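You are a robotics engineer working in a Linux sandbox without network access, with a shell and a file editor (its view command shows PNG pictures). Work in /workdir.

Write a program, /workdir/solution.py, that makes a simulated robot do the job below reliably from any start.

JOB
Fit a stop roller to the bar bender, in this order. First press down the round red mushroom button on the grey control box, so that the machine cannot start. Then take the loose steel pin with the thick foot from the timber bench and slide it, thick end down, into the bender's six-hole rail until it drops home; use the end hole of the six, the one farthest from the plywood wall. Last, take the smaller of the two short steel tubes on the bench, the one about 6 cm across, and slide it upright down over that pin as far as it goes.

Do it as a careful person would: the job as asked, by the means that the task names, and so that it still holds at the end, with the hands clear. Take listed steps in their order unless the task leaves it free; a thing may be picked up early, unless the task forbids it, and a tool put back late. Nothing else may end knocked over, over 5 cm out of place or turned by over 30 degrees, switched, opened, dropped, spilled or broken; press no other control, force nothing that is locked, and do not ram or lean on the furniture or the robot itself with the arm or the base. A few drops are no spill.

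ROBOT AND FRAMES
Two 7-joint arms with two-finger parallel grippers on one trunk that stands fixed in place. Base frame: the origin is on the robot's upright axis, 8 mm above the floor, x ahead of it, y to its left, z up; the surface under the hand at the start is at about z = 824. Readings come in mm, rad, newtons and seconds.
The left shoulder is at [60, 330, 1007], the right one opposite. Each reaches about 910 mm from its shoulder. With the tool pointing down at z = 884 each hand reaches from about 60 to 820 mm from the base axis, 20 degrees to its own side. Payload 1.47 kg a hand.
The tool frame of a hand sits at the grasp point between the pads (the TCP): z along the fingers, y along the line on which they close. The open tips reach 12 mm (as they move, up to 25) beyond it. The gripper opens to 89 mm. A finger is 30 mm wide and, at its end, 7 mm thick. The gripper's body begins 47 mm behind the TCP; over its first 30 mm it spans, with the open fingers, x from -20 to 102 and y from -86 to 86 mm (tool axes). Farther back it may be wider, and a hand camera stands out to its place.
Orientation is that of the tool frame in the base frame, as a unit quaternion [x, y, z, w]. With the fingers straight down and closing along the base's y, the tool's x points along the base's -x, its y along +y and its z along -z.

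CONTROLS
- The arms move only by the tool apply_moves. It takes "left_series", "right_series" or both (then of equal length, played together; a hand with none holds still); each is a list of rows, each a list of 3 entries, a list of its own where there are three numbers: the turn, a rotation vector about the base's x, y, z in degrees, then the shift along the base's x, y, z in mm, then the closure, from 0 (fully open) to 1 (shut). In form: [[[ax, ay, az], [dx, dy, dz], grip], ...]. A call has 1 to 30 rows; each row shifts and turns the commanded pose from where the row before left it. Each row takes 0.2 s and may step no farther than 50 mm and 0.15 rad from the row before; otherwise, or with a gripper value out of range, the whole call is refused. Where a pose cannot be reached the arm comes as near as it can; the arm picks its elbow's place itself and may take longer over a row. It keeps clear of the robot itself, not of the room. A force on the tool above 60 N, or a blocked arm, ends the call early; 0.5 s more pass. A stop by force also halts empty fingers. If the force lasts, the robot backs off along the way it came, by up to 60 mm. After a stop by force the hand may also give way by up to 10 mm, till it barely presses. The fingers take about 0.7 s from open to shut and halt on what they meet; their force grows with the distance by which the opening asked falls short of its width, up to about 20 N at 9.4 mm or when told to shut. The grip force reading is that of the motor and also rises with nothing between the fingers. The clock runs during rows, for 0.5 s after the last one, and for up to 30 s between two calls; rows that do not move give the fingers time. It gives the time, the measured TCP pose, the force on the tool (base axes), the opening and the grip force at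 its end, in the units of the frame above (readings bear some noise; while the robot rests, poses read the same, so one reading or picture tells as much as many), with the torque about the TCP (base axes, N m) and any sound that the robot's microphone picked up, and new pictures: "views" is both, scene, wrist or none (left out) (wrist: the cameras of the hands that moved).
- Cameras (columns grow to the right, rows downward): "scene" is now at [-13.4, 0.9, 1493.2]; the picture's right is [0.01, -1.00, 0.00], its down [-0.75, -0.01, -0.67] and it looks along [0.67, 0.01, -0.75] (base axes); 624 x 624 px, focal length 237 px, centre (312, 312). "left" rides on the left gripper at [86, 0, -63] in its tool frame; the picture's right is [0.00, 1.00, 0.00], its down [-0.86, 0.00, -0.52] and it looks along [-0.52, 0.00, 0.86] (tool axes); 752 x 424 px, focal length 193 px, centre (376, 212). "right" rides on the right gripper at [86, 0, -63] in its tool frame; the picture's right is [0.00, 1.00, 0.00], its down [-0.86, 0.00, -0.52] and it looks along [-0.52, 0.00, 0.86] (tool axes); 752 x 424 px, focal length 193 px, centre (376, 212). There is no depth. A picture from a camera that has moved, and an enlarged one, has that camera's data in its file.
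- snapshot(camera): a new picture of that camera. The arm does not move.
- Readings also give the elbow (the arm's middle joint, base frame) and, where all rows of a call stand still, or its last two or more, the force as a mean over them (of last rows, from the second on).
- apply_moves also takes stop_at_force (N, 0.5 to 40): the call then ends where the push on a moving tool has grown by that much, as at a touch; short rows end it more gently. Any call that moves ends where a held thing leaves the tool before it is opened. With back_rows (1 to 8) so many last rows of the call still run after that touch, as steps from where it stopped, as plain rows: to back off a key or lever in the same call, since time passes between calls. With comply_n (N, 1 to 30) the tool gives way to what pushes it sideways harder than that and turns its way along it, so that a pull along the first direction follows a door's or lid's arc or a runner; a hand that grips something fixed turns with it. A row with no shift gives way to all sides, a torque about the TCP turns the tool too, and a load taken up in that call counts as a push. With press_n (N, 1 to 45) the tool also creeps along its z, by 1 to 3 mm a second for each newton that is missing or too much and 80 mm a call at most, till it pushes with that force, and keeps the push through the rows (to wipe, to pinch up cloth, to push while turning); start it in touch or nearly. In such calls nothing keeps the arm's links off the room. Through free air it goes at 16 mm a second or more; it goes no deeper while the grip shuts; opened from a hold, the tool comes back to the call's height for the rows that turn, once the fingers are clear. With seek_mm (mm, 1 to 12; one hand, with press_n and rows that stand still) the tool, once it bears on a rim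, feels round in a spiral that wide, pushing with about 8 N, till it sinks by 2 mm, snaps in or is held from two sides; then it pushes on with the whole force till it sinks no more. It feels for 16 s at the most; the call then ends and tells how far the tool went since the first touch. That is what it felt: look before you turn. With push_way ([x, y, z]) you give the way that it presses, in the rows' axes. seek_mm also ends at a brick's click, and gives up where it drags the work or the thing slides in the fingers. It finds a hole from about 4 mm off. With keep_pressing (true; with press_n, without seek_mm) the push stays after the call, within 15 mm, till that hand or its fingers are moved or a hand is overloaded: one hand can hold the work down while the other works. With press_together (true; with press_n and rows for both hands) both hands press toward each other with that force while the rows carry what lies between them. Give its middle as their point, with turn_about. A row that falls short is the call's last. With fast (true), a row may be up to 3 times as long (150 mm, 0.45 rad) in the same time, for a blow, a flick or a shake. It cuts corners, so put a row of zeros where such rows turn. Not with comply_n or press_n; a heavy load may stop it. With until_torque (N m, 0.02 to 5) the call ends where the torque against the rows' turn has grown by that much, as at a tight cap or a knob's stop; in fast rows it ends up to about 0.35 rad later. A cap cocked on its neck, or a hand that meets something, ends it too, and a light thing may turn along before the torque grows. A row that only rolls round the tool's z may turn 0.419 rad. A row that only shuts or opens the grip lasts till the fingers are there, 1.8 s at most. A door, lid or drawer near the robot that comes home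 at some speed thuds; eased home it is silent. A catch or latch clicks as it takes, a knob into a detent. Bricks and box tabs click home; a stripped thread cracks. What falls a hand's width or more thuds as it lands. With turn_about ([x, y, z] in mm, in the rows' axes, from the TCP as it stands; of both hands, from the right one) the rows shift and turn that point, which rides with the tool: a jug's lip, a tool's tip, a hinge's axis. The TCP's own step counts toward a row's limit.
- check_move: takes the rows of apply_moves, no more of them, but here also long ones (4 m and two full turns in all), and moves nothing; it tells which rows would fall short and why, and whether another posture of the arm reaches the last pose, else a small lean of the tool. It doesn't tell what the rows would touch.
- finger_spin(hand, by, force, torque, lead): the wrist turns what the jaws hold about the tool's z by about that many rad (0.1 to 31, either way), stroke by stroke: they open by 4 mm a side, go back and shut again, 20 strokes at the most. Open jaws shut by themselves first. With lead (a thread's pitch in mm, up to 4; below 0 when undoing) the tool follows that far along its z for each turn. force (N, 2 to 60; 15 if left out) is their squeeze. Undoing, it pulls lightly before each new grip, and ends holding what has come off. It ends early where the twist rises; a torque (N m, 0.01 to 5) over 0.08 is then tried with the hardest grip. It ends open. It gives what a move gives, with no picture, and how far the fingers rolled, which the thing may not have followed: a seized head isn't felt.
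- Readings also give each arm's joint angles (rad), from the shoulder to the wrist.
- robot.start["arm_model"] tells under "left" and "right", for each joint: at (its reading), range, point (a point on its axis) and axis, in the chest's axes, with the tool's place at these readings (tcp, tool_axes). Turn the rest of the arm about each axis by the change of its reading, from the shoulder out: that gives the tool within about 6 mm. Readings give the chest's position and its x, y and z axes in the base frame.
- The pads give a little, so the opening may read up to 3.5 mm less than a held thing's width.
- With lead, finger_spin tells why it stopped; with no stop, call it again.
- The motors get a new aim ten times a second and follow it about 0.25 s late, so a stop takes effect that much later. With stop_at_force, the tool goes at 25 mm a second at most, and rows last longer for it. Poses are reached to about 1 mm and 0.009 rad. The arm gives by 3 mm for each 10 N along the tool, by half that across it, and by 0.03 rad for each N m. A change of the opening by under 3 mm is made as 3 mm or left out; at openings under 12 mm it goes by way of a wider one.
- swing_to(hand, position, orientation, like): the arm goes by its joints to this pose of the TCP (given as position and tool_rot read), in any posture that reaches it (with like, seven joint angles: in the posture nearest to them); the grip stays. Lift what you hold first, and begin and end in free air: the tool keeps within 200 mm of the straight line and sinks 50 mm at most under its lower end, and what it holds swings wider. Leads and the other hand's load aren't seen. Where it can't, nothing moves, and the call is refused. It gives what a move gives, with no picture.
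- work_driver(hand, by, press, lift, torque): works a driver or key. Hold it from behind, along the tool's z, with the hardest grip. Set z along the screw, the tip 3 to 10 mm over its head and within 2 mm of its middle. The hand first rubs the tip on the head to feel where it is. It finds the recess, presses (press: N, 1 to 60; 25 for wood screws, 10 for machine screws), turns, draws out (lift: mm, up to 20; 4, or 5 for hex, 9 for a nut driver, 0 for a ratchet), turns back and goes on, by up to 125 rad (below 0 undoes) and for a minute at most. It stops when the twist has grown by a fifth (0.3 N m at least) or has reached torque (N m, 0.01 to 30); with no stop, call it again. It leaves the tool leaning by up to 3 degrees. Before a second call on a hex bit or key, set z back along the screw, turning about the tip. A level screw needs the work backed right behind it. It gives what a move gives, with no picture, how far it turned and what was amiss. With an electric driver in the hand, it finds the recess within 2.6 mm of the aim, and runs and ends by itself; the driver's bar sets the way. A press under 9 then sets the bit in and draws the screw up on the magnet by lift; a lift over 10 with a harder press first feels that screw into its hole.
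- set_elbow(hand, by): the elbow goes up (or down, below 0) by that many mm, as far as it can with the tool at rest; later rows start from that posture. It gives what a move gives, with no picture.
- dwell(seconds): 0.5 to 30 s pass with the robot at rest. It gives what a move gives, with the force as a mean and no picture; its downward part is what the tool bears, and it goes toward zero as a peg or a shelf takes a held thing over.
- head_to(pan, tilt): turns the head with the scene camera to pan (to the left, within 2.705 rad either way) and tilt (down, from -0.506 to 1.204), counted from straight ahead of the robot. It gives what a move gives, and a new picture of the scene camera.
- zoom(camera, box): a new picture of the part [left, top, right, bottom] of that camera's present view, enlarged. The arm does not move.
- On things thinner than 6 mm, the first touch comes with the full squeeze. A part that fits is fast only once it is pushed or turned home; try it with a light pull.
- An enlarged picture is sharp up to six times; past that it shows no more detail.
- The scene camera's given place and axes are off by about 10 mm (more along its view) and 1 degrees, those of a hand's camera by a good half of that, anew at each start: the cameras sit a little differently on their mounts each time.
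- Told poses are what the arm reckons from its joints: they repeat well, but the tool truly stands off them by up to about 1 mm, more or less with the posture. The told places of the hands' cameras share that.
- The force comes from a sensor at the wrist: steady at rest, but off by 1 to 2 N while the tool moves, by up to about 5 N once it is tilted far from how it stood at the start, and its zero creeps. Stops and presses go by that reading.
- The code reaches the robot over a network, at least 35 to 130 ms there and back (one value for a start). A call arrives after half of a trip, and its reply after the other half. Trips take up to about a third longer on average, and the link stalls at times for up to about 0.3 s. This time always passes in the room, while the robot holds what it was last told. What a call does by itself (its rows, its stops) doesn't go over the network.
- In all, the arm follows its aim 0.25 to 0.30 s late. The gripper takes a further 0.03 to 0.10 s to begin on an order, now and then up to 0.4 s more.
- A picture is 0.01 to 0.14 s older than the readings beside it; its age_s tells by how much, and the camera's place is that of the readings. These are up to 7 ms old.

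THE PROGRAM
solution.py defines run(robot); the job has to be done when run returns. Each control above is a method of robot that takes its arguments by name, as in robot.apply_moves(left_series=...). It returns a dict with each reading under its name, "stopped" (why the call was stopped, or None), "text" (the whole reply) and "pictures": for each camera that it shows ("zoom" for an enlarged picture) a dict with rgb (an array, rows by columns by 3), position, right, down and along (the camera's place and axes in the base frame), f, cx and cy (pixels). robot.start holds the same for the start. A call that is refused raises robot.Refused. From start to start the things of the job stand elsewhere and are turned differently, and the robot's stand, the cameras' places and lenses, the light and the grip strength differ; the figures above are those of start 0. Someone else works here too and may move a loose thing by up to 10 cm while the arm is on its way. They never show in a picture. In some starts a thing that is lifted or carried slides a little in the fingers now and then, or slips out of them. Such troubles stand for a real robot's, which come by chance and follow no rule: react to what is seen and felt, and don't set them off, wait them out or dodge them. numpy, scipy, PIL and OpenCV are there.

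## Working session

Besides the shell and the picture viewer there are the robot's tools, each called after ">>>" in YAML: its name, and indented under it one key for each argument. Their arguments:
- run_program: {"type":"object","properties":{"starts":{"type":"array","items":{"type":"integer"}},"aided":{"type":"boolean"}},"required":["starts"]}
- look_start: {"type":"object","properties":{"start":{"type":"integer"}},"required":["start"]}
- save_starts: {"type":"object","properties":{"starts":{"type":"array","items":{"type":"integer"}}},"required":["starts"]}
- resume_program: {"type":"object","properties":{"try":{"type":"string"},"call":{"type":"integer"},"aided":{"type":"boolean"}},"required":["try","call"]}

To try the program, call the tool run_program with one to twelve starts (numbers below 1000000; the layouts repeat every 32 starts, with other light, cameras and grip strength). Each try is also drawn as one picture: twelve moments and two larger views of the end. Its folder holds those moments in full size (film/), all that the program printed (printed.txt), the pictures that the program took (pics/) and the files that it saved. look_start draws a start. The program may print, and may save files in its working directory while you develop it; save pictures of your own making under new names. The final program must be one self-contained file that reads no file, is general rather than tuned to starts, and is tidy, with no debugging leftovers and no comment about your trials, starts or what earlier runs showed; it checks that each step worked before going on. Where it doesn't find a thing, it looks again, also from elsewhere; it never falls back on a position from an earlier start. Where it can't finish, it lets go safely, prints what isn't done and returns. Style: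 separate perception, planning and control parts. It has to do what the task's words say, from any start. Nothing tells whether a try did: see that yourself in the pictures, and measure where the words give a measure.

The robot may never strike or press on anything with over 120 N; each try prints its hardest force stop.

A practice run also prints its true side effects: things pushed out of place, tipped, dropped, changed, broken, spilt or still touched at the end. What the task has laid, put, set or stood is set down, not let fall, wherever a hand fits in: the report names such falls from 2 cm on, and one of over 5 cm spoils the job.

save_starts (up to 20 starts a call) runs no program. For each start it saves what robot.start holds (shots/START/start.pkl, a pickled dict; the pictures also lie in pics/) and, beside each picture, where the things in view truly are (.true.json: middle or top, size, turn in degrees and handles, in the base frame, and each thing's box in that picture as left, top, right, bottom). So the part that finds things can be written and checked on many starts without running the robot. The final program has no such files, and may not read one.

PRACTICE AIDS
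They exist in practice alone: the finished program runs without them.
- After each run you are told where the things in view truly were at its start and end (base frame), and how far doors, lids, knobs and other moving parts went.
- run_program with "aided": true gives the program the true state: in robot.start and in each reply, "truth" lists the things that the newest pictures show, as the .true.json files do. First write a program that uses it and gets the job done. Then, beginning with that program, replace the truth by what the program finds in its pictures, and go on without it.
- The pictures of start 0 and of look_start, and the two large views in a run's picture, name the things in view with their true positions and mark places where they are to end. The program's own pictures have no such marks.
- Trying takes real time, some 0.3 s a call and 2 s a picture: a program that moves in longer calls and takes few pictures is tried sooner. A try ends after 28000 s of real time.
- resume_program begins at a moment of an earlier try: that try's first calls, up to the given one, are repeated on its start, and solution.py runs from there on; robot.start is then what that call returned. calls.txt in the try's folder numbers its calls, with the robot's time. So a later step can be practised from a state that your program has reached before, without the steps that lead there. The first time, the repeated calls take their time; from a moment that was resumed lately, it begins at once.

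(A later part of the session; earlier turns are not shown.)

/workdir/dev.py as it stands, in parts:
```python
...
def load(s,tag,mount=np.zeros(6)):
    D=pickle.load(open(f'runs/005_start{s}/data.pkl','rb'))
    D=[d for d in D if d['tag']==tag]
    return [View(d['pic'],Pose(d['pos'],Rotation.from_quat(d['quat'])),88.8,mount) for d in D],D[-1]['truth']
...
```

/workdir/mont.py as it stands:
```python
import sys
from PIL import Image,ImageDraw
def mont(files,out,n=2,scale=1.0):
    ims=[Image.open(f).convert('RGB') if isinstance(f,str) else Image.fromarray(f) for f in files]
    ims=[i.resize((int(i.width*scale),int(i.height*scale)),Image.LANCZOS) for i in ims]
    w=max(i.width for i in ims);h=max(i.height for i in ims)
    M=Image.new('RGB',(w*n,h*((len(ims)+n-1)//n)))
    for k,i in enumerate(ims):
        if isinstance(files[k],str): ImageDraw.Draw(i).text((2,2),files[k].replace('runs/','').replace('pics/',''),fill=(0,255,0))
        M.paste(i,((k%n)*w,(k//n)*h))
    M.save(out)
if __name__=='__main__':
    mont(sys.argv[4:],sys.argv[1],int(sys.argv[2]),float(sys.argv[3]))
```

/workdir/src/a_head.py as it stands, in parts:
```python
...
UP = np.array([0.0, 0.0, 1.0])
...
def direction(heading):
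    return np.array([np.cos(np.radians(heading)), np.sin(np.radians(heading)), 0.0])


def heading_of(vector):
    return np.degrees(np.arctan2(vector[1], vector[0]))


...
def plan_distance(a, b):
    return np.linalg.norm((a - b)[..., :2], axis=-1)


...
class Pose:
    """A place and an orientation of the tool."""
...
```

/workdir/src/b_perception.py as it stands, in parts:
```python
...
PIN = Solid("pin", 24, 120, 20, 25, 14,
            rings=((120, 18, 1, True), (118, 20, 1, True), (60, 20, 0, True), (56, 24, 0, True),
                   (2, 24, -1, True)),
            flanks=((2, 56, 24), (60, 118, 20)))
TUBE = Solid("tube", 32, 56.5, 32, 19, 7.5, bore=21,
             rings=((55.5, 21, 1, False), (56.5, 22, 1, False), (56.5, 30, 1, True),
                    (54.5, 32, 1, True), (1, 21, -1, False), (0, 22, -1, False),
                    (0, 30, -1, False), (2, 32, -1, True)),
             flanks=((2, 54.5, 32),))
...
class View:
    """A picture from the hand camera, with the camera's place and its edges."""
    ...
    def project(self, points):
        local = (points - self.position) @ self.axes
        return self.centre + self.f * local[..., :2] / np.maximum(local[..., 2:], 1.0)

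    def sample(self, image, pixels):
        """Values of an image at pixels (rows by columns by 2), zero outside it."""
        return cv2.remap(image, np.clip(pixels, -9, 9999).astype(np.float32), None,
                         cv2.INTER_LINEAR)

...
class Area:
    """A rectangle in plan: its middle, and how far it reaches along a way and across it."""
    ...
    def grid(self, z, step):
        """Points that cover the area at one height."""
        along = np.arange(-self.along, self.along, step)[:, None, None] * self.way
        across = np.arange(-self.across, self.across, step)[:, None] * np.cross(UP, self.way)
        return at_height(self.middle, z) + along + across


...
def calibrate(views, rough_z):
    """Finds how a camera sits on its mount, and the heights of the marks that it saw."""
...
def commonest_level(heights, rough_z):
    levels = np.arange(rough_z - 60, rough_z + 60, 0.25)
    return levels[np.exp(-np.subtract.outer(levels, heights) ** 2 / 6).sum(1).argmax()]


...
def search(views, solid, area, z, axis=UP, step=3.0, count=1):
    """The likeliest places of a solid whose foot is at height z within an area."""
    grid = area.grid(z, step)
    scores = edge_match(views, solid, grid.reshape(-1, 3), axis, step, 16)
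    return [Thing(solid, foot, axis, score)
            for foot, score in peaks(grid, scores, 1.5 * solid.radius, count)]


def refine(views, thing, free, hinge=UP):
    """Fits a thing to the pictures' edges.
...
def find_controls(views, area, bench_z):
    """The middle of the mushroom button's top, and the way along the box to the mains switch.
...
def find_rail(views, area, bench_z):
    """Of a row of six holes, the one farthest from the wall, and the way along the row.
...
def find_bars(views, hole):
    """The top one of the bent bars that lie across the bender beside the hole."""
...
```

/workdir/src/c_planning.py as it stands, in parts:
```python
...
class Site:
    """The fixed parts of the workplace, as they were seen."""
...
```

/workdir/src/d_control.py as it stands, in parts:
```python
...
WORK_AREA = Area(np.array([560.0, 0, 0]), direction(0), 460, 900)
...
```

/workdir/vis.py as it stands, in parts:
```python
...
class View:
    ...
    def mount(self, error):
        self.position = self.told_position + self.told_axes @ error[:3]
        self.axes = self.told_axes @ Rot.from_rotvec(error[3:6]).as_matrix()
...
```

>>> run_program:
  starts: [19,51,21,26,16,7,8,4,12,10]
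  aided: true

```text
start 19: the program ran to its end; ended at 113 s after 49 calls; force stops 0; side effects: none; picture: runs/039_start19/film.png
truly, at the start (base frame, mm): emergency stop middle [387.0, -669.0, 941.0], slid to 0.0 (shut 0.0, open 8.0); spare stop pin middle [303.0, -319.0, 890.0], turned -163.0 degrees; first pin rail hole top [654.0, -49.0, 798.0], turned -38.0 degrees; small roller bush middle [417.0, -391.0, 861.0], turned 53.0 degrees; mains isolator middle [498.0, -528.0, 927.0], turned to 0.0 degrees (shut 0.0, open 90.0); bend angle dial middle [442.0, -598.0, 927.0], turned to 50.0 degrees (shut 0.0, open 100.0); return key middle [336.0, -628.0, 922.0], slid to -0.0 (shut 0.0, open 5.0)
truly, at the end (base frame, mm): emergency stop middle [387.0, -669.0, 941.0], slid to 0.0 (shut 0.0, open 8.0); spare stop pin middle [303.0, -319.0, 890.0], turned -163.0 degrees; small roller bush middle [417.0, -391.0, 861.0], turned 53.0 degrees; large open stirrup leg middle [660.0, 173.0, 890.0], turned to 0.0 degrees (shut 0.0, open 50.0); large open stirrup leg middle [660.0, 174.0, 878.0], turned to 0.0 degrees (shut 0.0, open 50.0); rusty large open stirrup leg middle [659.0, 172.0, 866.0], turned to 0.0 degrees (shut 0.0, open 50.0); large open stirrup leg middle [660.0, 174.0, 854.0], turned to -0.0 degrees (shut 0.0, open 50.0)
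truly, parts that move: emergency stop slides from 0 (shut) to 8 (open) mm: 0 at the start, 0 to 0 on the way, 0 at the end; mains isolator turns from 0 (shut) to 90 (open) degrees: 0 at the start, 0 to 0 on the way, 0 at the end; bend angle dial turns from 0 (shut) to 100 (open) degrees: 50 at the start, 50 to 50 on the way, 50 at the end; return key slides from 0 (shut) to 5 (open) mm: -0 at the start, -0 to -0 on the way, -0 at the end; thick straight bar outer bend turns from 0 (shut) to 50 (open) degrees: 0 at the start, 0 to 0 on the way, 0 at the end; thick straight bar middle bend turns from 0 (shut) to 50 (open) degrees: 0 at the start, 0 to 0 on the way, 0 at the end; thick straight bar inner bend turns from 0 (shut) to 50 (open) degrees: 0 at the start, 0 to 0 on the way, 0 at the end; large open stirrup leg turns from 0 (shut) to 50 (open) degrees: 0 at the start, 0 to 0 on the way, 0 at the end

start 51: the program ran to its end; ended at 117 s after 50 calls; force stops 0; side effects: none; picture: runs/039_start51/film.png
truly, at the start (base frame, mm): emergency stop middle [387.0, -669.0, 941.0], slid to 0.0 (shut 0.0, open 8.0); spare stop pin middle [326.0, -332.0, 890.0], turned -151.0 degrees; small roller bush middle [417.0, -391.0, 861.0], turned 53.0 degrees
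truly, at the end (base frame, mm): emergency stop middle [387.0, -669.0, 941.0], slid to 0.0 (shut 0.0, open 8.0); spare stop pin middle [326.0, -332.0, 890.0], turned -151.0 degrees; small roller bush middle [417.0, -391.0, 861.0], turned 53.0 degrees; large open stirrup leg middle [659.0, 173.0, 887.0], turned to 0.0 degrees (shut 0.0, open 50.0); large open stirrup leg middle [660.0, 174.0, 875.0], turned to -0.0 degrees (shut 0.0, open 50.0); rusty large open stirrup leg middle [659.0, 172.0, 863.0], turned to 0.0 degrees (shut 0.0, open 50.0); large open stirrup leg middle [660.0, 174.0, 851.0], turned to -0.0 degrees (shut 0.0, open 50.0)
truly, parts that move: emergency stop slides from 0 (shut) to 8 (open) mm: 0 at the start, 0 to 0 on the way, 0 at the end; return key slides from 0 (shut) to 5 (open) mm: -0 at the start, -0 to -0 on the way, -0 at the end; bend angle dial turns from 0 (shut) to 100 (open) degrees: 50 at the start, 50 to 50 on the way, 50 at the end; mains isolator turns from 0 (shut) to 90 (open) degrees: 0 at the start, 0 to 0 on the way, 0 at the end; large open stirrup leg turns from 0 (shut) to 50 (open) degrees: 0 at the start, 0 to 0 on the way, 0 at the end; large open stirrup leg turns from 0 (shut) to 50 (open) degrees: -0 at the start, -0 to -0 on the way, -0 at the end; rusty large open stirrup leg turns from 0 (shut) to 50 (open) degrees: 0 at the start, 0 to 0 on the way, 0 at the end; large open stirrup leg turns from 0 (shut) to 50 (open) degrees: -0 at the start, -0 to -0 on the way, -0 at the end

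start 21: the program ran to its end; ended at 120 s after 50 calls; force stops 0; side effects: none; picture: runs/039_start21/film.png
truly, at the start (base frame, mm): emergency stop middle [678.0, -371.0, 944.0], slid to 0.0 (shut 0.0, open 8.0); spare stop pin middle [509.0, 46.0, 893.0], turned -171.0 degrees; first pin rail hole top [580.0, 297.0, 801.0], turned -7.0 degrees; small roller bush middle [557.0, -289.0, 863.0], turned -92.0 degrees
truly, at the end (base frame, mm): emergency stop middle [678.0, -371.0, 944.0], slid to 0.0 (shut 0.0, open 8.0); spare stop pin middle [509.0, 46.0, 893.0], turned -171.0 degrees; small roller bush middle [557.0, -289.0, 863.0], turned -92.0 degrees; large open stirrup leg middle [469.0, 489.0, 893.0], turned to -0.0 degrees (shut 0.0, open 50.0); large open stirrup leg middle [469.0, 490.0, 881.0], turned to -0.0 degrees (shut 0.0, open 50.0); rusty large open stirrup leg middle [469.0, 488.0, 869.0], turned to 0.0 degrees (shut 0.0, open 50.0); mains isolator middle [699.0, -192.0, 930.0], turned to 0.0 degrees (shut 0.0, open 90.0); large open stirrup leg middle [469.0, 491.0, 857.0], turned to -0.0 degrees (shut 0.0, open 50.0); bend angle dial middle [688.0, -282.0, 930.0], turned to 50.0 degrees (shut 0.0, open 100.0); lump of scale middle [468.0, 583.0, 791.0], turned -6.0 degrees; lump of scale middle [458.0, 552.0, 791.0], turned 88.0 degrees; return key middle [613.0, -363.0, 925.0], slid to -0.0 (shut 0.0, open 5.0)
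truly, parts that move: emergency stop slides from 0 (shut) to 8 (open) mm: 0 at the start, 0 to 0 on the way, 0 at the end; mains isolator turns from 0 (shut) to 90 (open) degrees: 0 at the start, 0 to 0 on the way, 0 at the end; bend angle dial turns from 0 (shut) to 100 (open) degrees: 50 at the start, 50 to 50 on the way, 50 at the end; return key slides from 0 (shut) to 5 (open) mm: -0 at the start, -0 to -0 on the way, -0 at the end; large open stirrup leg turns from 0 (shut) to 50 (open) degrees: -0 at the start, -0 to -0 on the way, -0 at the end; large open stirrup leg turns from 0 (shut) to 50 (open) degrees: -0 at the start, -0 to -0 on the way, -0 at the end; rusty large open stirrup leg turns from 0 (shut) to 50 (open) degrees: 0 at the start, 0 to 0 on the way, 0 at the end; large open stirrup leg turns from 0 (shut) to 50 (open) degrees: -0 at the start, -0 to -0 on the way, -0 at the end

start 26: the program ran to its end; ended at 120 s after 50 calls; force stops 0; side effects: none; picture: runs/039_start26/film.png
truly, at the start (base frame, mm): emergency stop middle [706.0, -418.0, 934.0], slid to 0.0 (shut 0.0, open 8.0); spare stop pin middle [691.0, 40.0, 884.0], turned -93.0 degrees; first pin rail hole top [606.0, 250.0, 792.0], turned -7.0 degrees; small roller bush middle [559.0, -336.0, 851.0], turned -43.0 degrees
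truly, at the end (base frame, mm): emergency stop middle [706.0, -418.0, 934.0], slid to 0.0 (shut 0.0, open 8.0); spare stop pin middle [691.0, 40.0, 884.0], turned -93.0 degrees; first pin rail hole top [606.0, 250.0, 792.0], turned -7.0 degrees; small roller bush middle [559.0, -336.0, 851.0], turned -43.0 degrees; large open stirrup leg middle [494.0, 441.0, 884.0], turned to 0.0 degrees (shut 0.0, open 50.0); large open stirrup leg middle [494.0, 442.0, 872.0], turned to 0.0 degrees (shut 0.0, open 50.0); rusty large open stirrup leg middle [494.0, 440.0, 860.0], turned to 0.0 degrees (shut 0.0, open 50.0)
truly, parts that move: emergency stop slides from 0 (shut) to 8 (open) mm: 0 at the start, 0 to 0 on the way, 0 at the end; mains isolator turns from 0 (shut) to 90 (open) degrees: 0 at the start, 0 to 0 on the way, 0 at the end; large open stirrup leg turns from 0 (shut) to 50 (open) degrees: 0 at the start, 0 to 0 on the way, 0 at the end; large open stirrup leg turns from 0 (shut) to 50 (open) degrees: 0 at the start, 0 to 0 on the way, 0 at the end; rusty large open stirrup leg turns from 0 (shut) to 50 (open) degrees: 0 at the start, 0 to 0 on the way, 0 at the end; large open stirrup leg turns from 0 (shut) to 50 (open) degrees: -0 at the start, -0 to -0 on the way, -0 at the end; bending disc turns from 0 (shut) to 180 (open) degrees: 47.5 at the start, 47.5 to 47.5 on the way, 47.5 at the end; large open stirrup inner bend turns from 0 (shut) to 50 (open) degrees: 0 at the start, 0 to 0 on the way, 0 at the end

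start 16: the program ran to its end; ended at 118 s after 50 calls; force stops 0; side effects: none; picture: runs/039_start16/film.png
truly, at the start (base frame, mm): emergency stop middle [720.0, -330.0, 932.0], slid to 0.0 (shut 0.0, open 8.0); spare stop pin middle [751.0, 115.0, 882.0], turned -137.0 degrees; first pin rail hole top [529.0, 317.0, 790.0], turned 1.0 degrees; small roller bush middle [377.0, -204.0, 850.0], turned -70.0 degrees
truly, at the end (base frame, mm): emergency stop middle [720.0, -330.0, 932.0], slid to 0.0 (shut 0.0, open 8.0); spare stop pin middle [751.0, 115.0, 882.0], turned -137.0 degrees; small roller bush middle [377.0, -204.0, 850.0], turned -70.0 degrees; large open stirrup leg middle [391.0, 492.0, 880.0], turned to -0.0 degrees (shut 0.0, open 50.0); large open stirrup leg middle [391.0, 493.0, 868.0], turned to 0.0 degrees (shut 0.0, open 50.0); rusty large open stirrup leg middle [392.0, 490.0, 856.0], turned to 0.0 degrees (shut 0.0, open 50.0); large open stirrup leg middle [391.0, 493.0, 844.0], turned to -0.0 degrees (shut 0.0, open 50.0); mains isolator middle [716.0, -150.0, 919.0], turned to 0.0 degrees (shut 0.0, open 90.0); lump of scale middle [377.0, 585.0, 780.0], turned 2.0 degrees; lump of scale middle [372.0, 553.0, 780.0], turned 96.0 degrees; lump of scale middle [382.0, 522.0, 780.0], turned 132.0 degrees; bend angle dial middle [718.0, -240.0, 919.0], turned to 50.0 degrees (shut 0.0, open 100.0)
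truly, parts that move: emergency stop slides from 0 (shut) to 8 (open) mm: 0 at the start, 0 to 0 on the way, 0 at the end; mains isolator turns from 0 (shut) to 90 (open) degrees: 0 at the start, 0 to 0 on the way, 0 at the end; bend angle dial turns from 0 (shut) to 100 (open) degrees: 50 at the start, 50 to 50 on the way, 50 at the end; return key slides from 0 (shut) to 5 (open) mm: -0 at the start, -0 to -0 on the way, -0 at the end; large open stirrup leg turns from 0 (shut) to 50 (open) degrees: -0 at the start, -0 to -0 on the way, -0 at the end; large open stirrup leg turns from 0 (shut) to 50 (open) degrees: 0 at the start, 0 to 0 on the way, 0 at the end; rusty large open stirrup leg turns from 0 (shut) to 50 (open) degrees: 0 at the start, 0 to 0 on the way, 0 at the end; large open stirrup leg turns from 0 (shut) to 50 (open) degrees: -0 at the start, -0 to -0 on the way, -0 at the end

start 7: the program ran to its end; ended at 118 s after 50 calls; force stops 0; side effects: none; picture: runs/039_start7/film.png
truly, at the start (base frame, mm): emergency stop middle [668.0, -288.0, 941.0], slid to 0.0 (shut 0.0, open 8.0); spare stop pin middle [356.0, 141.0, 891.0], turned 89.0 degrees; first pin rail hole top [455.0, 353.0, 799.0], turned 3.0 degrees; small roller bush middle [424.0, -210.0, 860.0], turned -120.0 degrees; return key middle [604.0, -291.0, 923.0], slid to -0.0 (shut 0.0, open 5.0); mains isolator middle [658.0, -108.0, 928.0], turned to 0.0 degrees (shut 0.0, open 90.0); bend angle dial middle [663.0, -198.0, 928.0], turned to 50.0 degrees (shut 0.0, open 100.0)
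truly, at the end (base frame, mm): emergency stop middle [668.0, -288.0, 941.0], slid to 0.0 (shut 0.0, open 8.0); spare stop pin middle [356.0, 141.0, 891.0], turned 89.0 degrees; small roller bush middle [424.0, -210.0, 860.0], turned -120.0 degrees; large open stirrup leg middle [312.0, 522.0, 890.0], turned to 0.0 degrees (shut 0.0, open 50.0); large open stirrup leg middle [312.0, 523.0, 878.0], turned to 0.0 degrees (shut 0.0, open 50.0); rusty large open stirrup leg middle [313.0, 521.0, 866.0], turned to 0.0 degrees (shut 0.0, open 50.0); large open stirrup leg middle [312.0, 524.0, 854.0], turned to -0.0 degrees (shut 0.0, open 50.0); mains isolator middle [658.0, -108.0, 928.0], turned to 0.0 degrees (shut 0.0, open 90.0); bend angle dial middle [663.0, -198.0, 928.0], turned to 50.0 degrees (shut 0.0, open 100.0); lump of scale middle [295.0, 615.0, 788.0], turned 4.0 degrees; return key middle [604.0, -291.0, 923.0], slid to -0.0 (shut 0.0, open 5.0); lump of scale middle [291.0, 583.0, 788.0], turned 98.0 degrees; lump of scale middle [301.0, 552.0, 788.0], turned 134.0 degrees; lump of scale middle [294.0, 520.0, 789.0], turned 155.0 degrees
truly, parts that move: emergency stop slides from 0 (shut) to 8 (open) mm: 0 at the start, 0 to 0 on the way, 0 at the end; return key slides from 0 (shut) to 5 (open) mm: -0 at the start, -0 to -0 on the way, -0 at the end; mains isolator turns from 0 (shut) to 90 (open) degrees: 0 at the start, 0 to 0 on the way, 0 at the end; bend angle dial turns from 0 (shut) to 100 (open) degrees: 50 at the start, 50 to 50 on the way, 50 at the end; large open stirrup leg turns from 0 (shut) to 50 (open) degrees: 0 at the start, 0 to 0 on the way, 0 at the end; thin feed roller turns from 0 (shut) to 360 (open) degrees: 0 at the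 start, 0 to 0 on the way, 0 at the end; large open stirrup leg turns from 0 (shut) to 50 (open) degrees: 0 at the start, 0 to 0 on the way, 0 at the end; rusty large open stirrup leg turns from 0 (shut) to 50 (open) degrees: 0 at the start, 0 to 0 on the way, 0 at the end

start 8: the program ran to its end; ended at 117 s after 49 calls; force stops 0; side effects: none; picture: runs/039_start8/film.png
truly, at the start (base frame, mm): emergency stop middle [721.0, -200.0, 939.0], slid to 0.0 (shut 0.0, open 8.0); spare stop pin middle [505.0, 86.0, 889.0], turned -33.0 degrees; first pin rail hole top [476.0, 429.0, 797.0], turned 6.0 degrees; small roller bush middle [434.0, -12.0, 856.0], turned -73.0 degrees
truly, at the end (base frame, mm): emergency stop middle [721.0, -200.0, 939.0], slid to 0.0 (shut 0.0, open 8.0); spare stop pin middle [505.0, 86.0, 889.0], turned -33.0 degrees; small roller bush middle [434.0, -12.0, 856.0], turned -73.0 degrees; large open stirrup leg middle [325.0, 591.0, 888.0], turned to 0.0 degrees (shut 0.0, open 50.0); large open stirrup leg middle [325.0, 592.0, 876.0], turned to 0.0 degrees (shut 0.0, open 50.0); rusty large open stirrup leg middle [326.0, 590.0, 864.0], turned to 0.0 degrees (shut 0.0, open 50.0); large open stirrup leg middle [325.0, 593.0, 852.0], turned to -0.0 degrees (shut 0.0, open 50.0); mains isolator middle [702.0, -21.0, 926.0], turned to 0.0 degrees (shut 0.0, open 90.0); return key middle [657.0, -207.0, 921.0], slid to -0.0 (shut 0.0, open 5.0); bend angle dial middle [712.0, -111.0, 926.0], turned to 50.0 degrees (shut 0.0, open 100.0); lump of scale middle [300.0, 651.0, 787.0], turned 101.0 degrees; lump of scale middle [313.0, 620.0, 786.0], turned 137.0 degrees; lump of scale middle [303.0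, 683.0, 786.0], turned 7.0 degrees; lump of scale middle [316.0, 556.0, 786.0], turned 163.0 degrees
truly, parts that move: emergency stop slides from 0 (shut) to 8 (open) mm: 0 at the start, 0 to 0 on the way, 0 at the end; return key slides from 0 (shut) to 5 (open) mm: -0 at the start, -0 to -0 on the way, -0 at the end; mains isolator turns from 0 (shut) to 90 (open) degrees: 0 at the start, 0 to 0 on the way, 0 at the end; bend angle dial turns from 0 (shut) to 100 (open) degrees: 50 at the start, 50 to 50 on the way, 50 at the end; thin feed roller turns from 0 (shut) to 360 (open) degrees: 0 at the start, 0 to 0 on the way, 0 at the end; large open stirrup leg turns from 0 (shut) to 50 (open) degrees: 0 at the start, 0 to 0 on the way, 0 at the end; run pedal turns from 0 (shut) to 12 (open) degrees: -0 at the start, -0 to -0 on the way, -0 at the end; large open stirrup leg turns from 0 (shut) to 50 (open) degrees: 0 at the start, 0 to 0 on the way, 0 at the end

start 4: the program ran to its end; ended at 116 s after 50 calls; force stops 0; side effects: none; picture: runs/039_start4/film.png
truly, at the start (base frame, mm): emergency stop middle [770.0, -291.0, 950.0], slid to 0.0 (shut 0.0, open 8.0); spare stop pin middle [658.0, -7.0, 900.0], turned -55.0 degrees; first pin rail hole top [529.0, 340.0, 808.0], turned 6.0 degrees; small roller bush middle [426.0, -148.0, 867.0], turned -104.0 degrees
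truly, at the end (base frame, mm): emergency stop middle [770.0, -291.0, 950.0], slid to 0.0 (shut 0.0, open 8.0); spare stop pin middle [658.0, -7.0, 900.0], turned -55.0 degrees; small roller bush middle [426.0, -148.0, 867.0], turned -104.0 degrees; large open stirrup leg middle [379.0, 503.0, 900.0], turned to 0.0 degrees (shut 0.0, open 50.0); large open stirrup leg middle [379.0, 504.0, 888.0], turned to 0.0 degrees (shut 0.0, open 50.0); rusty large open stirrup leg middle [380.0, 502.0, 876.0], turned to 0.0 degrees (shut 0.0, open 50.0); large open stirrup leg middle [379.0, 505.0, 864.0], turned to -0.0 degrees (shut 0.0, open 50.0); lump of scale middle [358.0, 595.0, 798.0], turned 7.0 degrees; lump of scale middle [355.0, 563.0, 798.0], turned 101.0 degrees; lump of scale middle [367.0, 533.0, 797.0], turned 136.0 degrees; mains isolator middle [752.0, -112.0, 937.0], turned to 0.0 degrees (shut 0.0, open 90.0); lump of scale middle [370.0, 468.0, 797.0], turned 162.0 degrees
truly, parts that move: emergency stop slides from 0 (shut) to 8 (open) mm: 0 at the start, 0 to 0 on the way, 0 at the end; mains isolator turns from 0 (shut) to 90 (open) degrees: 0 at the start, 0 to 0 on the way, 0 at the end; bend angle dial turns from 0 (shut) to 100 (open) degrees: 50 at the start, 50 to 50 on the way, 50 at the end; return key slides from 0 (shut) to 5 (open) mm: -0 at the start, -0 to -0 on the way, -0 at the end; large open stirrup leg turns from 0 (shut) to 50 (open) degrees: 0 at the start, 0 to 0 on the way, 0 at the end; large open stirrup leg turns from 0 (shut) to 50 (open) degrees: 0 at the start, 0 to 0 on the way, 0 at the end; rusty large open stirrup leg turns from 0 (shut) to 50 (open) degrees: 0 at the start, 0 to 0 on the way, 0 at the end; large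 open stirrup leg turns from 0 (shut) to 50 (open) degrees: -0 at the start, -0 to -0 on the way, -0 at the end

start 12: the program ran to its end; ended at 112 s after 49 calls; force stops 0; side effects: none; picture: runs/039_start12/film.png
truly, at the start (base frame, mm): emergency stop middle [640.0, -365.0, 952.0], slid to 0.0 (shut 0.0, open 8.0); spare stop pin middle [372.0, -33.0, 902.0], turned -54.0 degrees; first pin rail hole top [541.0, 303.0, 810.0], turned -7.0 degrees; small roller bush middle [483.0, -235.0, 869.0], turned -8.0 degrees; mains isolator middle [660.0, -186.0, 938.0], turned to 0.0 degrees (shut 0.0, open 90.0); thin feed roller middle [722.0, 135.0, 839.0], turned to 0.0 degrees (shut 0.0, open 360.0); bend angle dial middle [650.0, -276.0, 938.0], turned to 50.0 degrees (shut 0.0, open 100.0)
truly, at the end (base frame, mm): emergency stop middle [640.0, -365.0, 952.0], slid to 0.0 (shut 0.0, open 8.0); spare stop pin middle [372.0, -33.0, 902.0], turned -54.0 degrees; first pin rail hole top [541.0, 303.0, 810.0], turned -7.0 degrees; small roller bush middle [483.0, -235.0, 869.0], turned -8.0 degrees; large open stirrup leg middle [429.0, 494.0, 901.0], turned to -0.0 degrees (shut 0.0, open 50.0); large open stirrup leg middle [429.0, 495.0, 889.0], turned to -0.0 degrees (shut 0.0, open 50.0); mains isolator middle [660.0, -186.0, 938.0], turned to 0.0 degrees (shut 0.0, open 90.0); rusty large open stirrup leg middle [429.0, 493.0, 877.0], turned to 0.0 degrees (shut 0.0, open 50.0); large open stirrup leg middle [429.0, 496.0, 865.0], turned to -0.0 degrees (shut 0.0, open 50.0); bend angle dial middle [650.0, -276.0, 938.0], turned to 50.0 degrees (shut 0.0, open 100.0); lump of scale middle [428.0, 589.0, 799.0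], turned -6.0 degrees; lump of scale middle [418.0, 558.0, 799.0], turned 88.0 degrees; return key middle [575.0, -358.0, 934.0], slid to -0.0 (shut 0.0, open 5.0); lump of scale middle [423.0, 526.0, 798.0], turned 124.0 degrees; lump of scale middle [411.0, 495.0, 800.0], turned 145.0 degrees; lump of scale middle [413.0, 462.0, 799.0], turned 150.0 degrees
truly, parts that move: emergency stop slides from 0 (shut) to 8 (open) mm: 0 at the start, 0 to 0 on the way, 0 at the end; mains isolator turns from 0 (shut) to 90 (open) degrees: 0 at the start, 0 to 0 on the way, 0 at the end; thin feed roller turns from 0 (shut) to 360 (open) degrees: 0 at the start, 0 to 0 on the way, 0 at the end; bend angle dial turns from 0 (shut) to 100 (open) degrees: 50 at the start, 50 to 50 on the way, 50 at the end; return key slides from 0 (shut) to 5 (open) mm: -0 at the start, -0 to -0 on the way, -0 at the end; large open stirrup leg turns from 0 (shut) to 50 (open) degrees: -0 at the start, -0 to -0 on the way, -0 at the end; large open stirrup leg turns from 0 (shut) to 50 (open) degrees: -0 at the start, -0 to -0 on the way, -0 at the end; rusty large open stirrup leg turns from 0 (shut) to 50 (open) degrees: 0 at the start, 0 to 0 on the way, 0 at the end

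start 10: the program ran to its end; ended at 119 s after 50 calls; force stops 0; side effects: none; picture: runs/039_start10/film.png
truly, at the start (base frame, mm): emergency stop middle [731.0, -262.0, 943.0], slid to 0.0 (shut 0.0, open 8.0); spare stop pin middle [367.0, 166.0, 893.0], turned -136.0 degrees; first pin rail hole top [543.0, 387.0, 801.0], turned 1.0 degrees; small roller bush middle [462.0, -28.0, 862.0], turned -126.0 degrees; return key middle [666.0, -263.0, 925.0], slid to -0.0 (shut 0.0, open 5.0)
truly, at the end (base frame, mm): emergency stop middle [731.0, -262.0, 943.0], slid to 0.0 (shut 0.0, open 8.0); spare stop pin middle [367.0, 166.0, 893.0], turned -136.0 degrees; small roller bush middle [462.0, -28.0, 862.0], turned -126.0 degrees; large open stirrup leg middle [406.0, 561.0, 893.0], turned to 0.0 degrees (shut 0.0, open 50.0); large open stirrup leg middle [406.0, 562.0, 881.0], turned to 0.0 degrees (shut 0.0, open 50.0); rusty large open stirrup leg middle [407.0, 560.0, 869.0], turned to 0.0 degrees (shut 0.0, open 50.0); large open stirrup leg middle [406.0, 563.0, 857.0], turned to -0.0 degrees (shut 0.0, open 50.0); mains isolator middle [728.0, -82.0, 930.0], turned to 0.0 degrees (shut 0.0, open 90.0); lump of scale middle [387.0, 623.0, 791.0], turned 96.0 degrees; lump of scale middle [392.0, 655.0, 790.0], turned 2.0 degrees; return key middle [666.0, -263.0, 925.0], slid to -0.0 (shut 0.0, open 5.0); lump of scale middle [396.0, 592.0, 790.0], turned 131.0 degrees; bend angle dial middle [730.0, -172.0, 930.0], turned to 50.0 degrees (shut 0.0, open 100.0); lump of scale middle [395.0, 527.0, 790.0], turned 158.0 degrees
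truly, parts that move: emergency stop slides from 0 (shut) to 8 (open) mm: 0 at the start, 0 to 0 on the way, 0 at the end; return key slides from 0 (shut) to 5 (open) mm: -0 at the start, -0 to -0 on the way, -0 at the end; mains isolator turns from 0 (shut) to 90 (open) degrees: 0 at the start, 0 to 0 on the way, 0 at the end; bend angle dial turns from 0 (shut) to 100 (open) degrees: 50 at the start, 50 to 50 on the way, 50 at the end; large open stirrup leg turns from 0 (shut) to 50 (open) degrees: 0 at the start, 0 to 0 on the way, 0 at the end; large open stirrup leg turns from 0 (shut) to 50 (open) degrees: 0 at the start, 0 to 0 on the way, 0 at the end; rusty large open stirrup leg turns from 0 (shut) to 50 (open) degrees: 0 at the start, 0 to 0 on the way, 0 at the end; large open stirrup leg turns from 0 (shut) to 50 (open) degrees: -0 at the start, -0 to -0 on the way, -0 at the end
```

```bash
cd /workdir && nproc && cat > dev2.py <<'EOF'
import pickle,glob,json,numpy as np,time
exec(''.join(open(f).read() for f in sorted(glob.glob('src/[abcd]_*.py'))))
np.set_printoptions(precision=1,suppress=True)
cv2.setNumThreads(1)
class Rec:
    def __init__(s,d):
        s.R=pickle.load(open(f'runs/{d}/rec.pkl','rb')); s.L=open(f'runs/{d}/log.txt').read().split('\n')
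        s.zs=[i for i,(n,k,r) in enumerate(s.R) if n=='zoom']; s.mount={'left':np.zeros(6),'right':np.zeros(6)}; s.d=d
        s.T={}
        for n,k,r in s.R:
            for t in r.get('truth') or []: s.T.setdefault(t['name'],t)
    def side(s,i): return s.R[i][1]['camera']
    def cal(s):
        f=f'runs/{s.d}/cal.pkl'
        if glob.glob(f): s.mount,s.H=pickle.load(open(f,'rb'))
        else:
            s.H={}
            for side in s.mount: s.mount[side],s.H[side]=calibrate([s.view(i) for i in s.zs[:12] if s.side(i)==side],824)
            pickle.dump((s.mount,s.H),open(f,'wb'))
        s.bz=commonest_level(np.r_[s.H['left'],s.H['right']],824); return s
    def view(s,i):
        j=i; a=s.side(i)
        while a+'_position' not in s.R[j][2]: j-=1
        r=s.R[j][2]
        return View(s.R[i][2]['pictures']['zoom'],Pose(np.array(r[a+'_position']),Rotation.from_quat(r[a+'_tool_rot'])),r[a+'_grip_width'],s.mount[a])
    def truth(s,i,key): return [t for t in s.R[i][2]['truth'] if key in t['name']][0]
EOF
cat > t6.py <<'EOF'
from dev2 import *
import sys
from multiprocessing import Pool
def go(d):
    r=Rec(d).cal(); o=[]; T=r.T; bz=r.bz; t0=time.process_time()
    vs=[r.view(i) for i in r.zs[:12]]
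    tz=T['spare stop pin']['foot_top_z'][0]
    o.append(f"{d} bz {bz-tz:+.1f} " + ' '.join(f"{a[0]}:{commonest_level(h,824)-tz:+.1f}({(abs(h-tz)<4).sum()}/{len(h)})" for a,h in r.H.items()))
    try:
        b,w=find_controls(vs,WORK_AREA,bz); o.append(f"btn{b-T['emergency stop']['handles'][0]}")
        h,rw=find_rail(vs,Area(b+650*w,np.cross(w,UP),420,240),bz); H=T['first pin rail hole']; o.append(f"hole{(h.foot-H['top'])[:2]} s{h.score:.2f} yaw{heading_of(rw)-H['yaw']:+.1f},{heading_of(w)-90-H['yaw']:+.1f}")
        site=Site(bz,b,w,h.foot,rw,find_bars(vs,h)); o.append(f"fit{site.fitting_heading-H['yaw']:.0f} s{site.bars.score:.2f}")
        for solid,n in ((PIN,'spare stop pin'),(TUBE,'small roller bush')):
            c=search(vs,solid,site.bench_area,bz,step=4,count=2); f=refine(vs,c[0],'xyrl')
            o.append(f"| {solid.name} e{plan_distance(f.foot,np.array(T[n]['centre'])):.1f} dD{2*f.solid.radius-T[n]['size'][0]:+.1f} dL{f.solid.length-T[n]['size'][2]:+.1f} s{c[0].score:.2f}/{c[1].score:.2f}")
    except Trouble as e: o.append(str(e))
    return ' '.join(o)+f' t{time.process_time()-t0:.0f}'
if __name__=='__main__':
    for l in Pool(4).map(go,[d.split('/')[1] for d in sorted(glob.glob(f'runs/{sys.argv[1]}_start*'))]): print(l)
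EOF
OMP_NUM_THREADS=1 python3 t6.py 039; grep -h -i "reach\|short\|clear" runs/039_*/log.txt | cut -c1-250 | head
```

```text
2
039_start10 bz -0.2 l:+0.0(1065/1766) r:-0.2(1185/1691) btn[0.5 1.  4.3] hole[-0.3  1.3] s0.73 yaw-0.1,+4.3 fit-45 s0.66 | pin e1.4 dD-1.0 dL+1.6 s0.43/0.20 | tube e1.8 dD-1.2 dL-1.0 s0.45/0.24 t15
039_start12 bz +1.0 l:-0.2(529/864) r:+1.5(977/1480) btn[-0.4 -0.6  4.8] hole[-0.3 -0. ] s0.74 yaw+0.2,+2.1 fit-45 s0.77 | pin e0.4 dD-0.3 dL-0.8 s0.43/0.21 | tube e1.2 dD-1.2 dL-1.2 s0.51/0.22 t15
039_start16 bz +0.8 l:+1.0(502/960) r:+0.8(1403/1990) btn[-0.9 -1.2  6.1] hole[-0.3 -0.2] s0.72 yaw+0.2,+4.0 fit-45 s0.70 | pin e1.7 dD-0.4 dL+0.4 s0.37/0.23 | tube e1.7 dD-1.4 dL+0.4 s0.51/0.25 t15
039_start19 bz +1.2 l:-0.8(375/855) r:+2.0(547/1185) btn[-1.6 -3.8  7.2] hole[-0.7 -0.8] s0.63 yaw-0.6,+3.8 fit-46 s0.62 | pin e1.1 dD-1.2 dL+0.6 s0.49/0.29 | tube e1.0 dD-2.0 dL+0.1 s0.51/0.22 t15
039_start21 bz +0.2 l:-2.0(577/990) r:+0.8(1459/1929) btn[-0.8  0.6  5.9] hole[-0.3  0.2] s0.75 yaw+0.1,+2.7 fit-45 s0.70 | pin e0.2 dD-0.1 dL-0.8 s0.42/0.21 | tube e0.0 dD-1.2 dL-1.8 s0.54/0.27 t14
039_start26 bz +0.2 l:+0.2(1575/2399) r:+0.0(920/1430) btn[-0.9 -0.8  5.5] hole[-0.2 -0.2] s0.76 yaw+0.2,+3.9 fit-45 s0.72 | pin e1.1 dD-0.2 dL-0.3 s0.49/0.22 | tube e0.7 dD-0.8 dL+0.1 s0.52/0.30 t14
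039_start4 bz +0.2 l:+0.5(1187/1742) r:+0.0(1176/1582) btn[-0.4  1.1  6.5] hole[0.4 1.3] s0.74 yaw-0.2,+3.5 fit-44 s0.72 | pin e0.5 dD+0.0 dL+0.4 s0.45/0.19 | tube e0.4 dD-1.3 dL-1.0 s0.53/0.29 t14
039_start51 bz +18.8 l:+18.5(94/471) r:+18.8(298/1131) the mushroom button was not found t0
039_start7 bz -1.2 l:-2.5(428/852) r:-0.8(1048/1534) btn[ 0.7 -0.5  2.9] hole[0.8 0. ] s0.73 yaw+0.7,+3.2 fit-45 s0.68 | pin e0.5 dD-0.1 dL-0.6 s0.39/0.27 | tube e0.7 dD-0.9 dL-0.6 s0.53/0.25 t14
039_start8 bz -0.2 l:-0.8(491/1077) r:-0.2(1375/1932) btn[ 1.2 -0.3  4.8] hole[1.3 1.2] s0.70 yaw+0.7,+3.9 fit-44 s0.66 | pin e1.2 dD-0.4 dL-0.4 s0.43/0.27 | tube e0.8 dD-0.8 dL-0.7 s0.45/0.21 t15
```

```bash
cd /workdir && cat > t7.py <<'EOF'
from dev2 import *
from mont import mont
r=Rec('039_start51').cal(); print(r.T['spare stop pin'],r.T['small roller bush'],r.mount)
for a,h in r.H.items(): print(a,np.histogram(h,np.arange(760,900,10))[0])
mont([np.asarray(r.R[i][2]['pictures']['zoom']['rgb']) for i in (r.zs[0],r.zs[5],r.zs[7],r.zs[8])],'m.png',2,0.8)
print(r.R[r.zs[0]][2]['pictures']['zoom']['rgb'].shape)
EOF
python3 t7.py
```

```text
{'name': 'spare stop pin', 'centre': [326.0, -332.0, 890.0], 'size': [48.0, 48.0, 120.0], 'yaw': -151.0, 'tilt': 0, 'foot_top_z': [830.0, 950.0]} {'name': 'small roller bush', 'centre': [417.0, -391.0, 861.0], 'size': [60.0, 60.0, 60.0], 'yaw': 53.0, 'tilt': 0, 'foot_top_z': [830.0, 891.0]} {'left': array([-1.2,  0.8, 11.5, -0. ,  0. ,  0. ]), 'right': array([ 5.7,  3.5, -3.4,  0. ,  0. ,  0. ])}
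left [  0   1   8   5   3   3  50  70 225  49   0   0   3]
right [  3   1  40   2   3   5  86 262 588  77   1   1   2]
(424, 752, 3)
```

View /workdir/m.png

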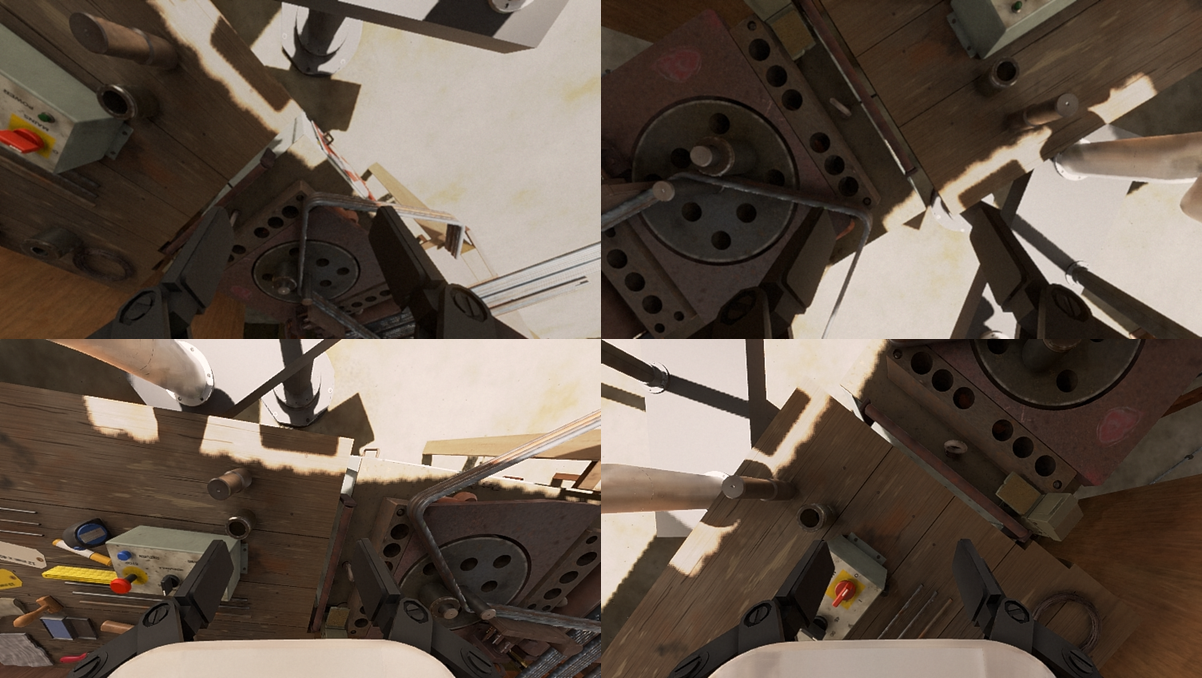

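```bash
cd /workdir && cat > t7.py <<'EOF'
from dev2 import *
from mont import mont
ims=[]
for d in ('039_start21','039_start26'):
    r=Rec(d).cal(); vs=[r.view(i) for i in r.zs[6:12]+r.zs[17:]]
    b=np.array(r.T['emergency stop']['centre']); H=np.array(r.T['first pin rail hole']['top'])
    yaw=heading_of(b-H)-heading_of([172,-653]); w=direction(yaw)
    A=Area(b+90*direction(yaw+90)-40*w,-w,120,190)
    for z in (85,0):
        g=A.grid(r.bz+z,0.6); tot=0;W=0
        for v in vs:
            p=v.project(g); c=v.sample(v.clear,p)[..., None]/np.linalg.norm(v.position-b)**3; tot=tot+v.sample(v.rgb,p)*c; W=W+c
        im=np.clip(255*(tot/(W+1e-15)/255)**0.8,0,255).astype(np.uint8)
        for x in (-100,-50,0,50): 
            k=int((80-x)/0.6); im[k,::4]=(0,255,0)
        for y in (-50,0,90,180,230):
            k=int((280-y)/0.6); im[::4,k]=(0,255,0)
        ims.append(im)
mont(ims,'m.png',2,1)
EOF
python3 t7.py
```

```text
(no output)
```

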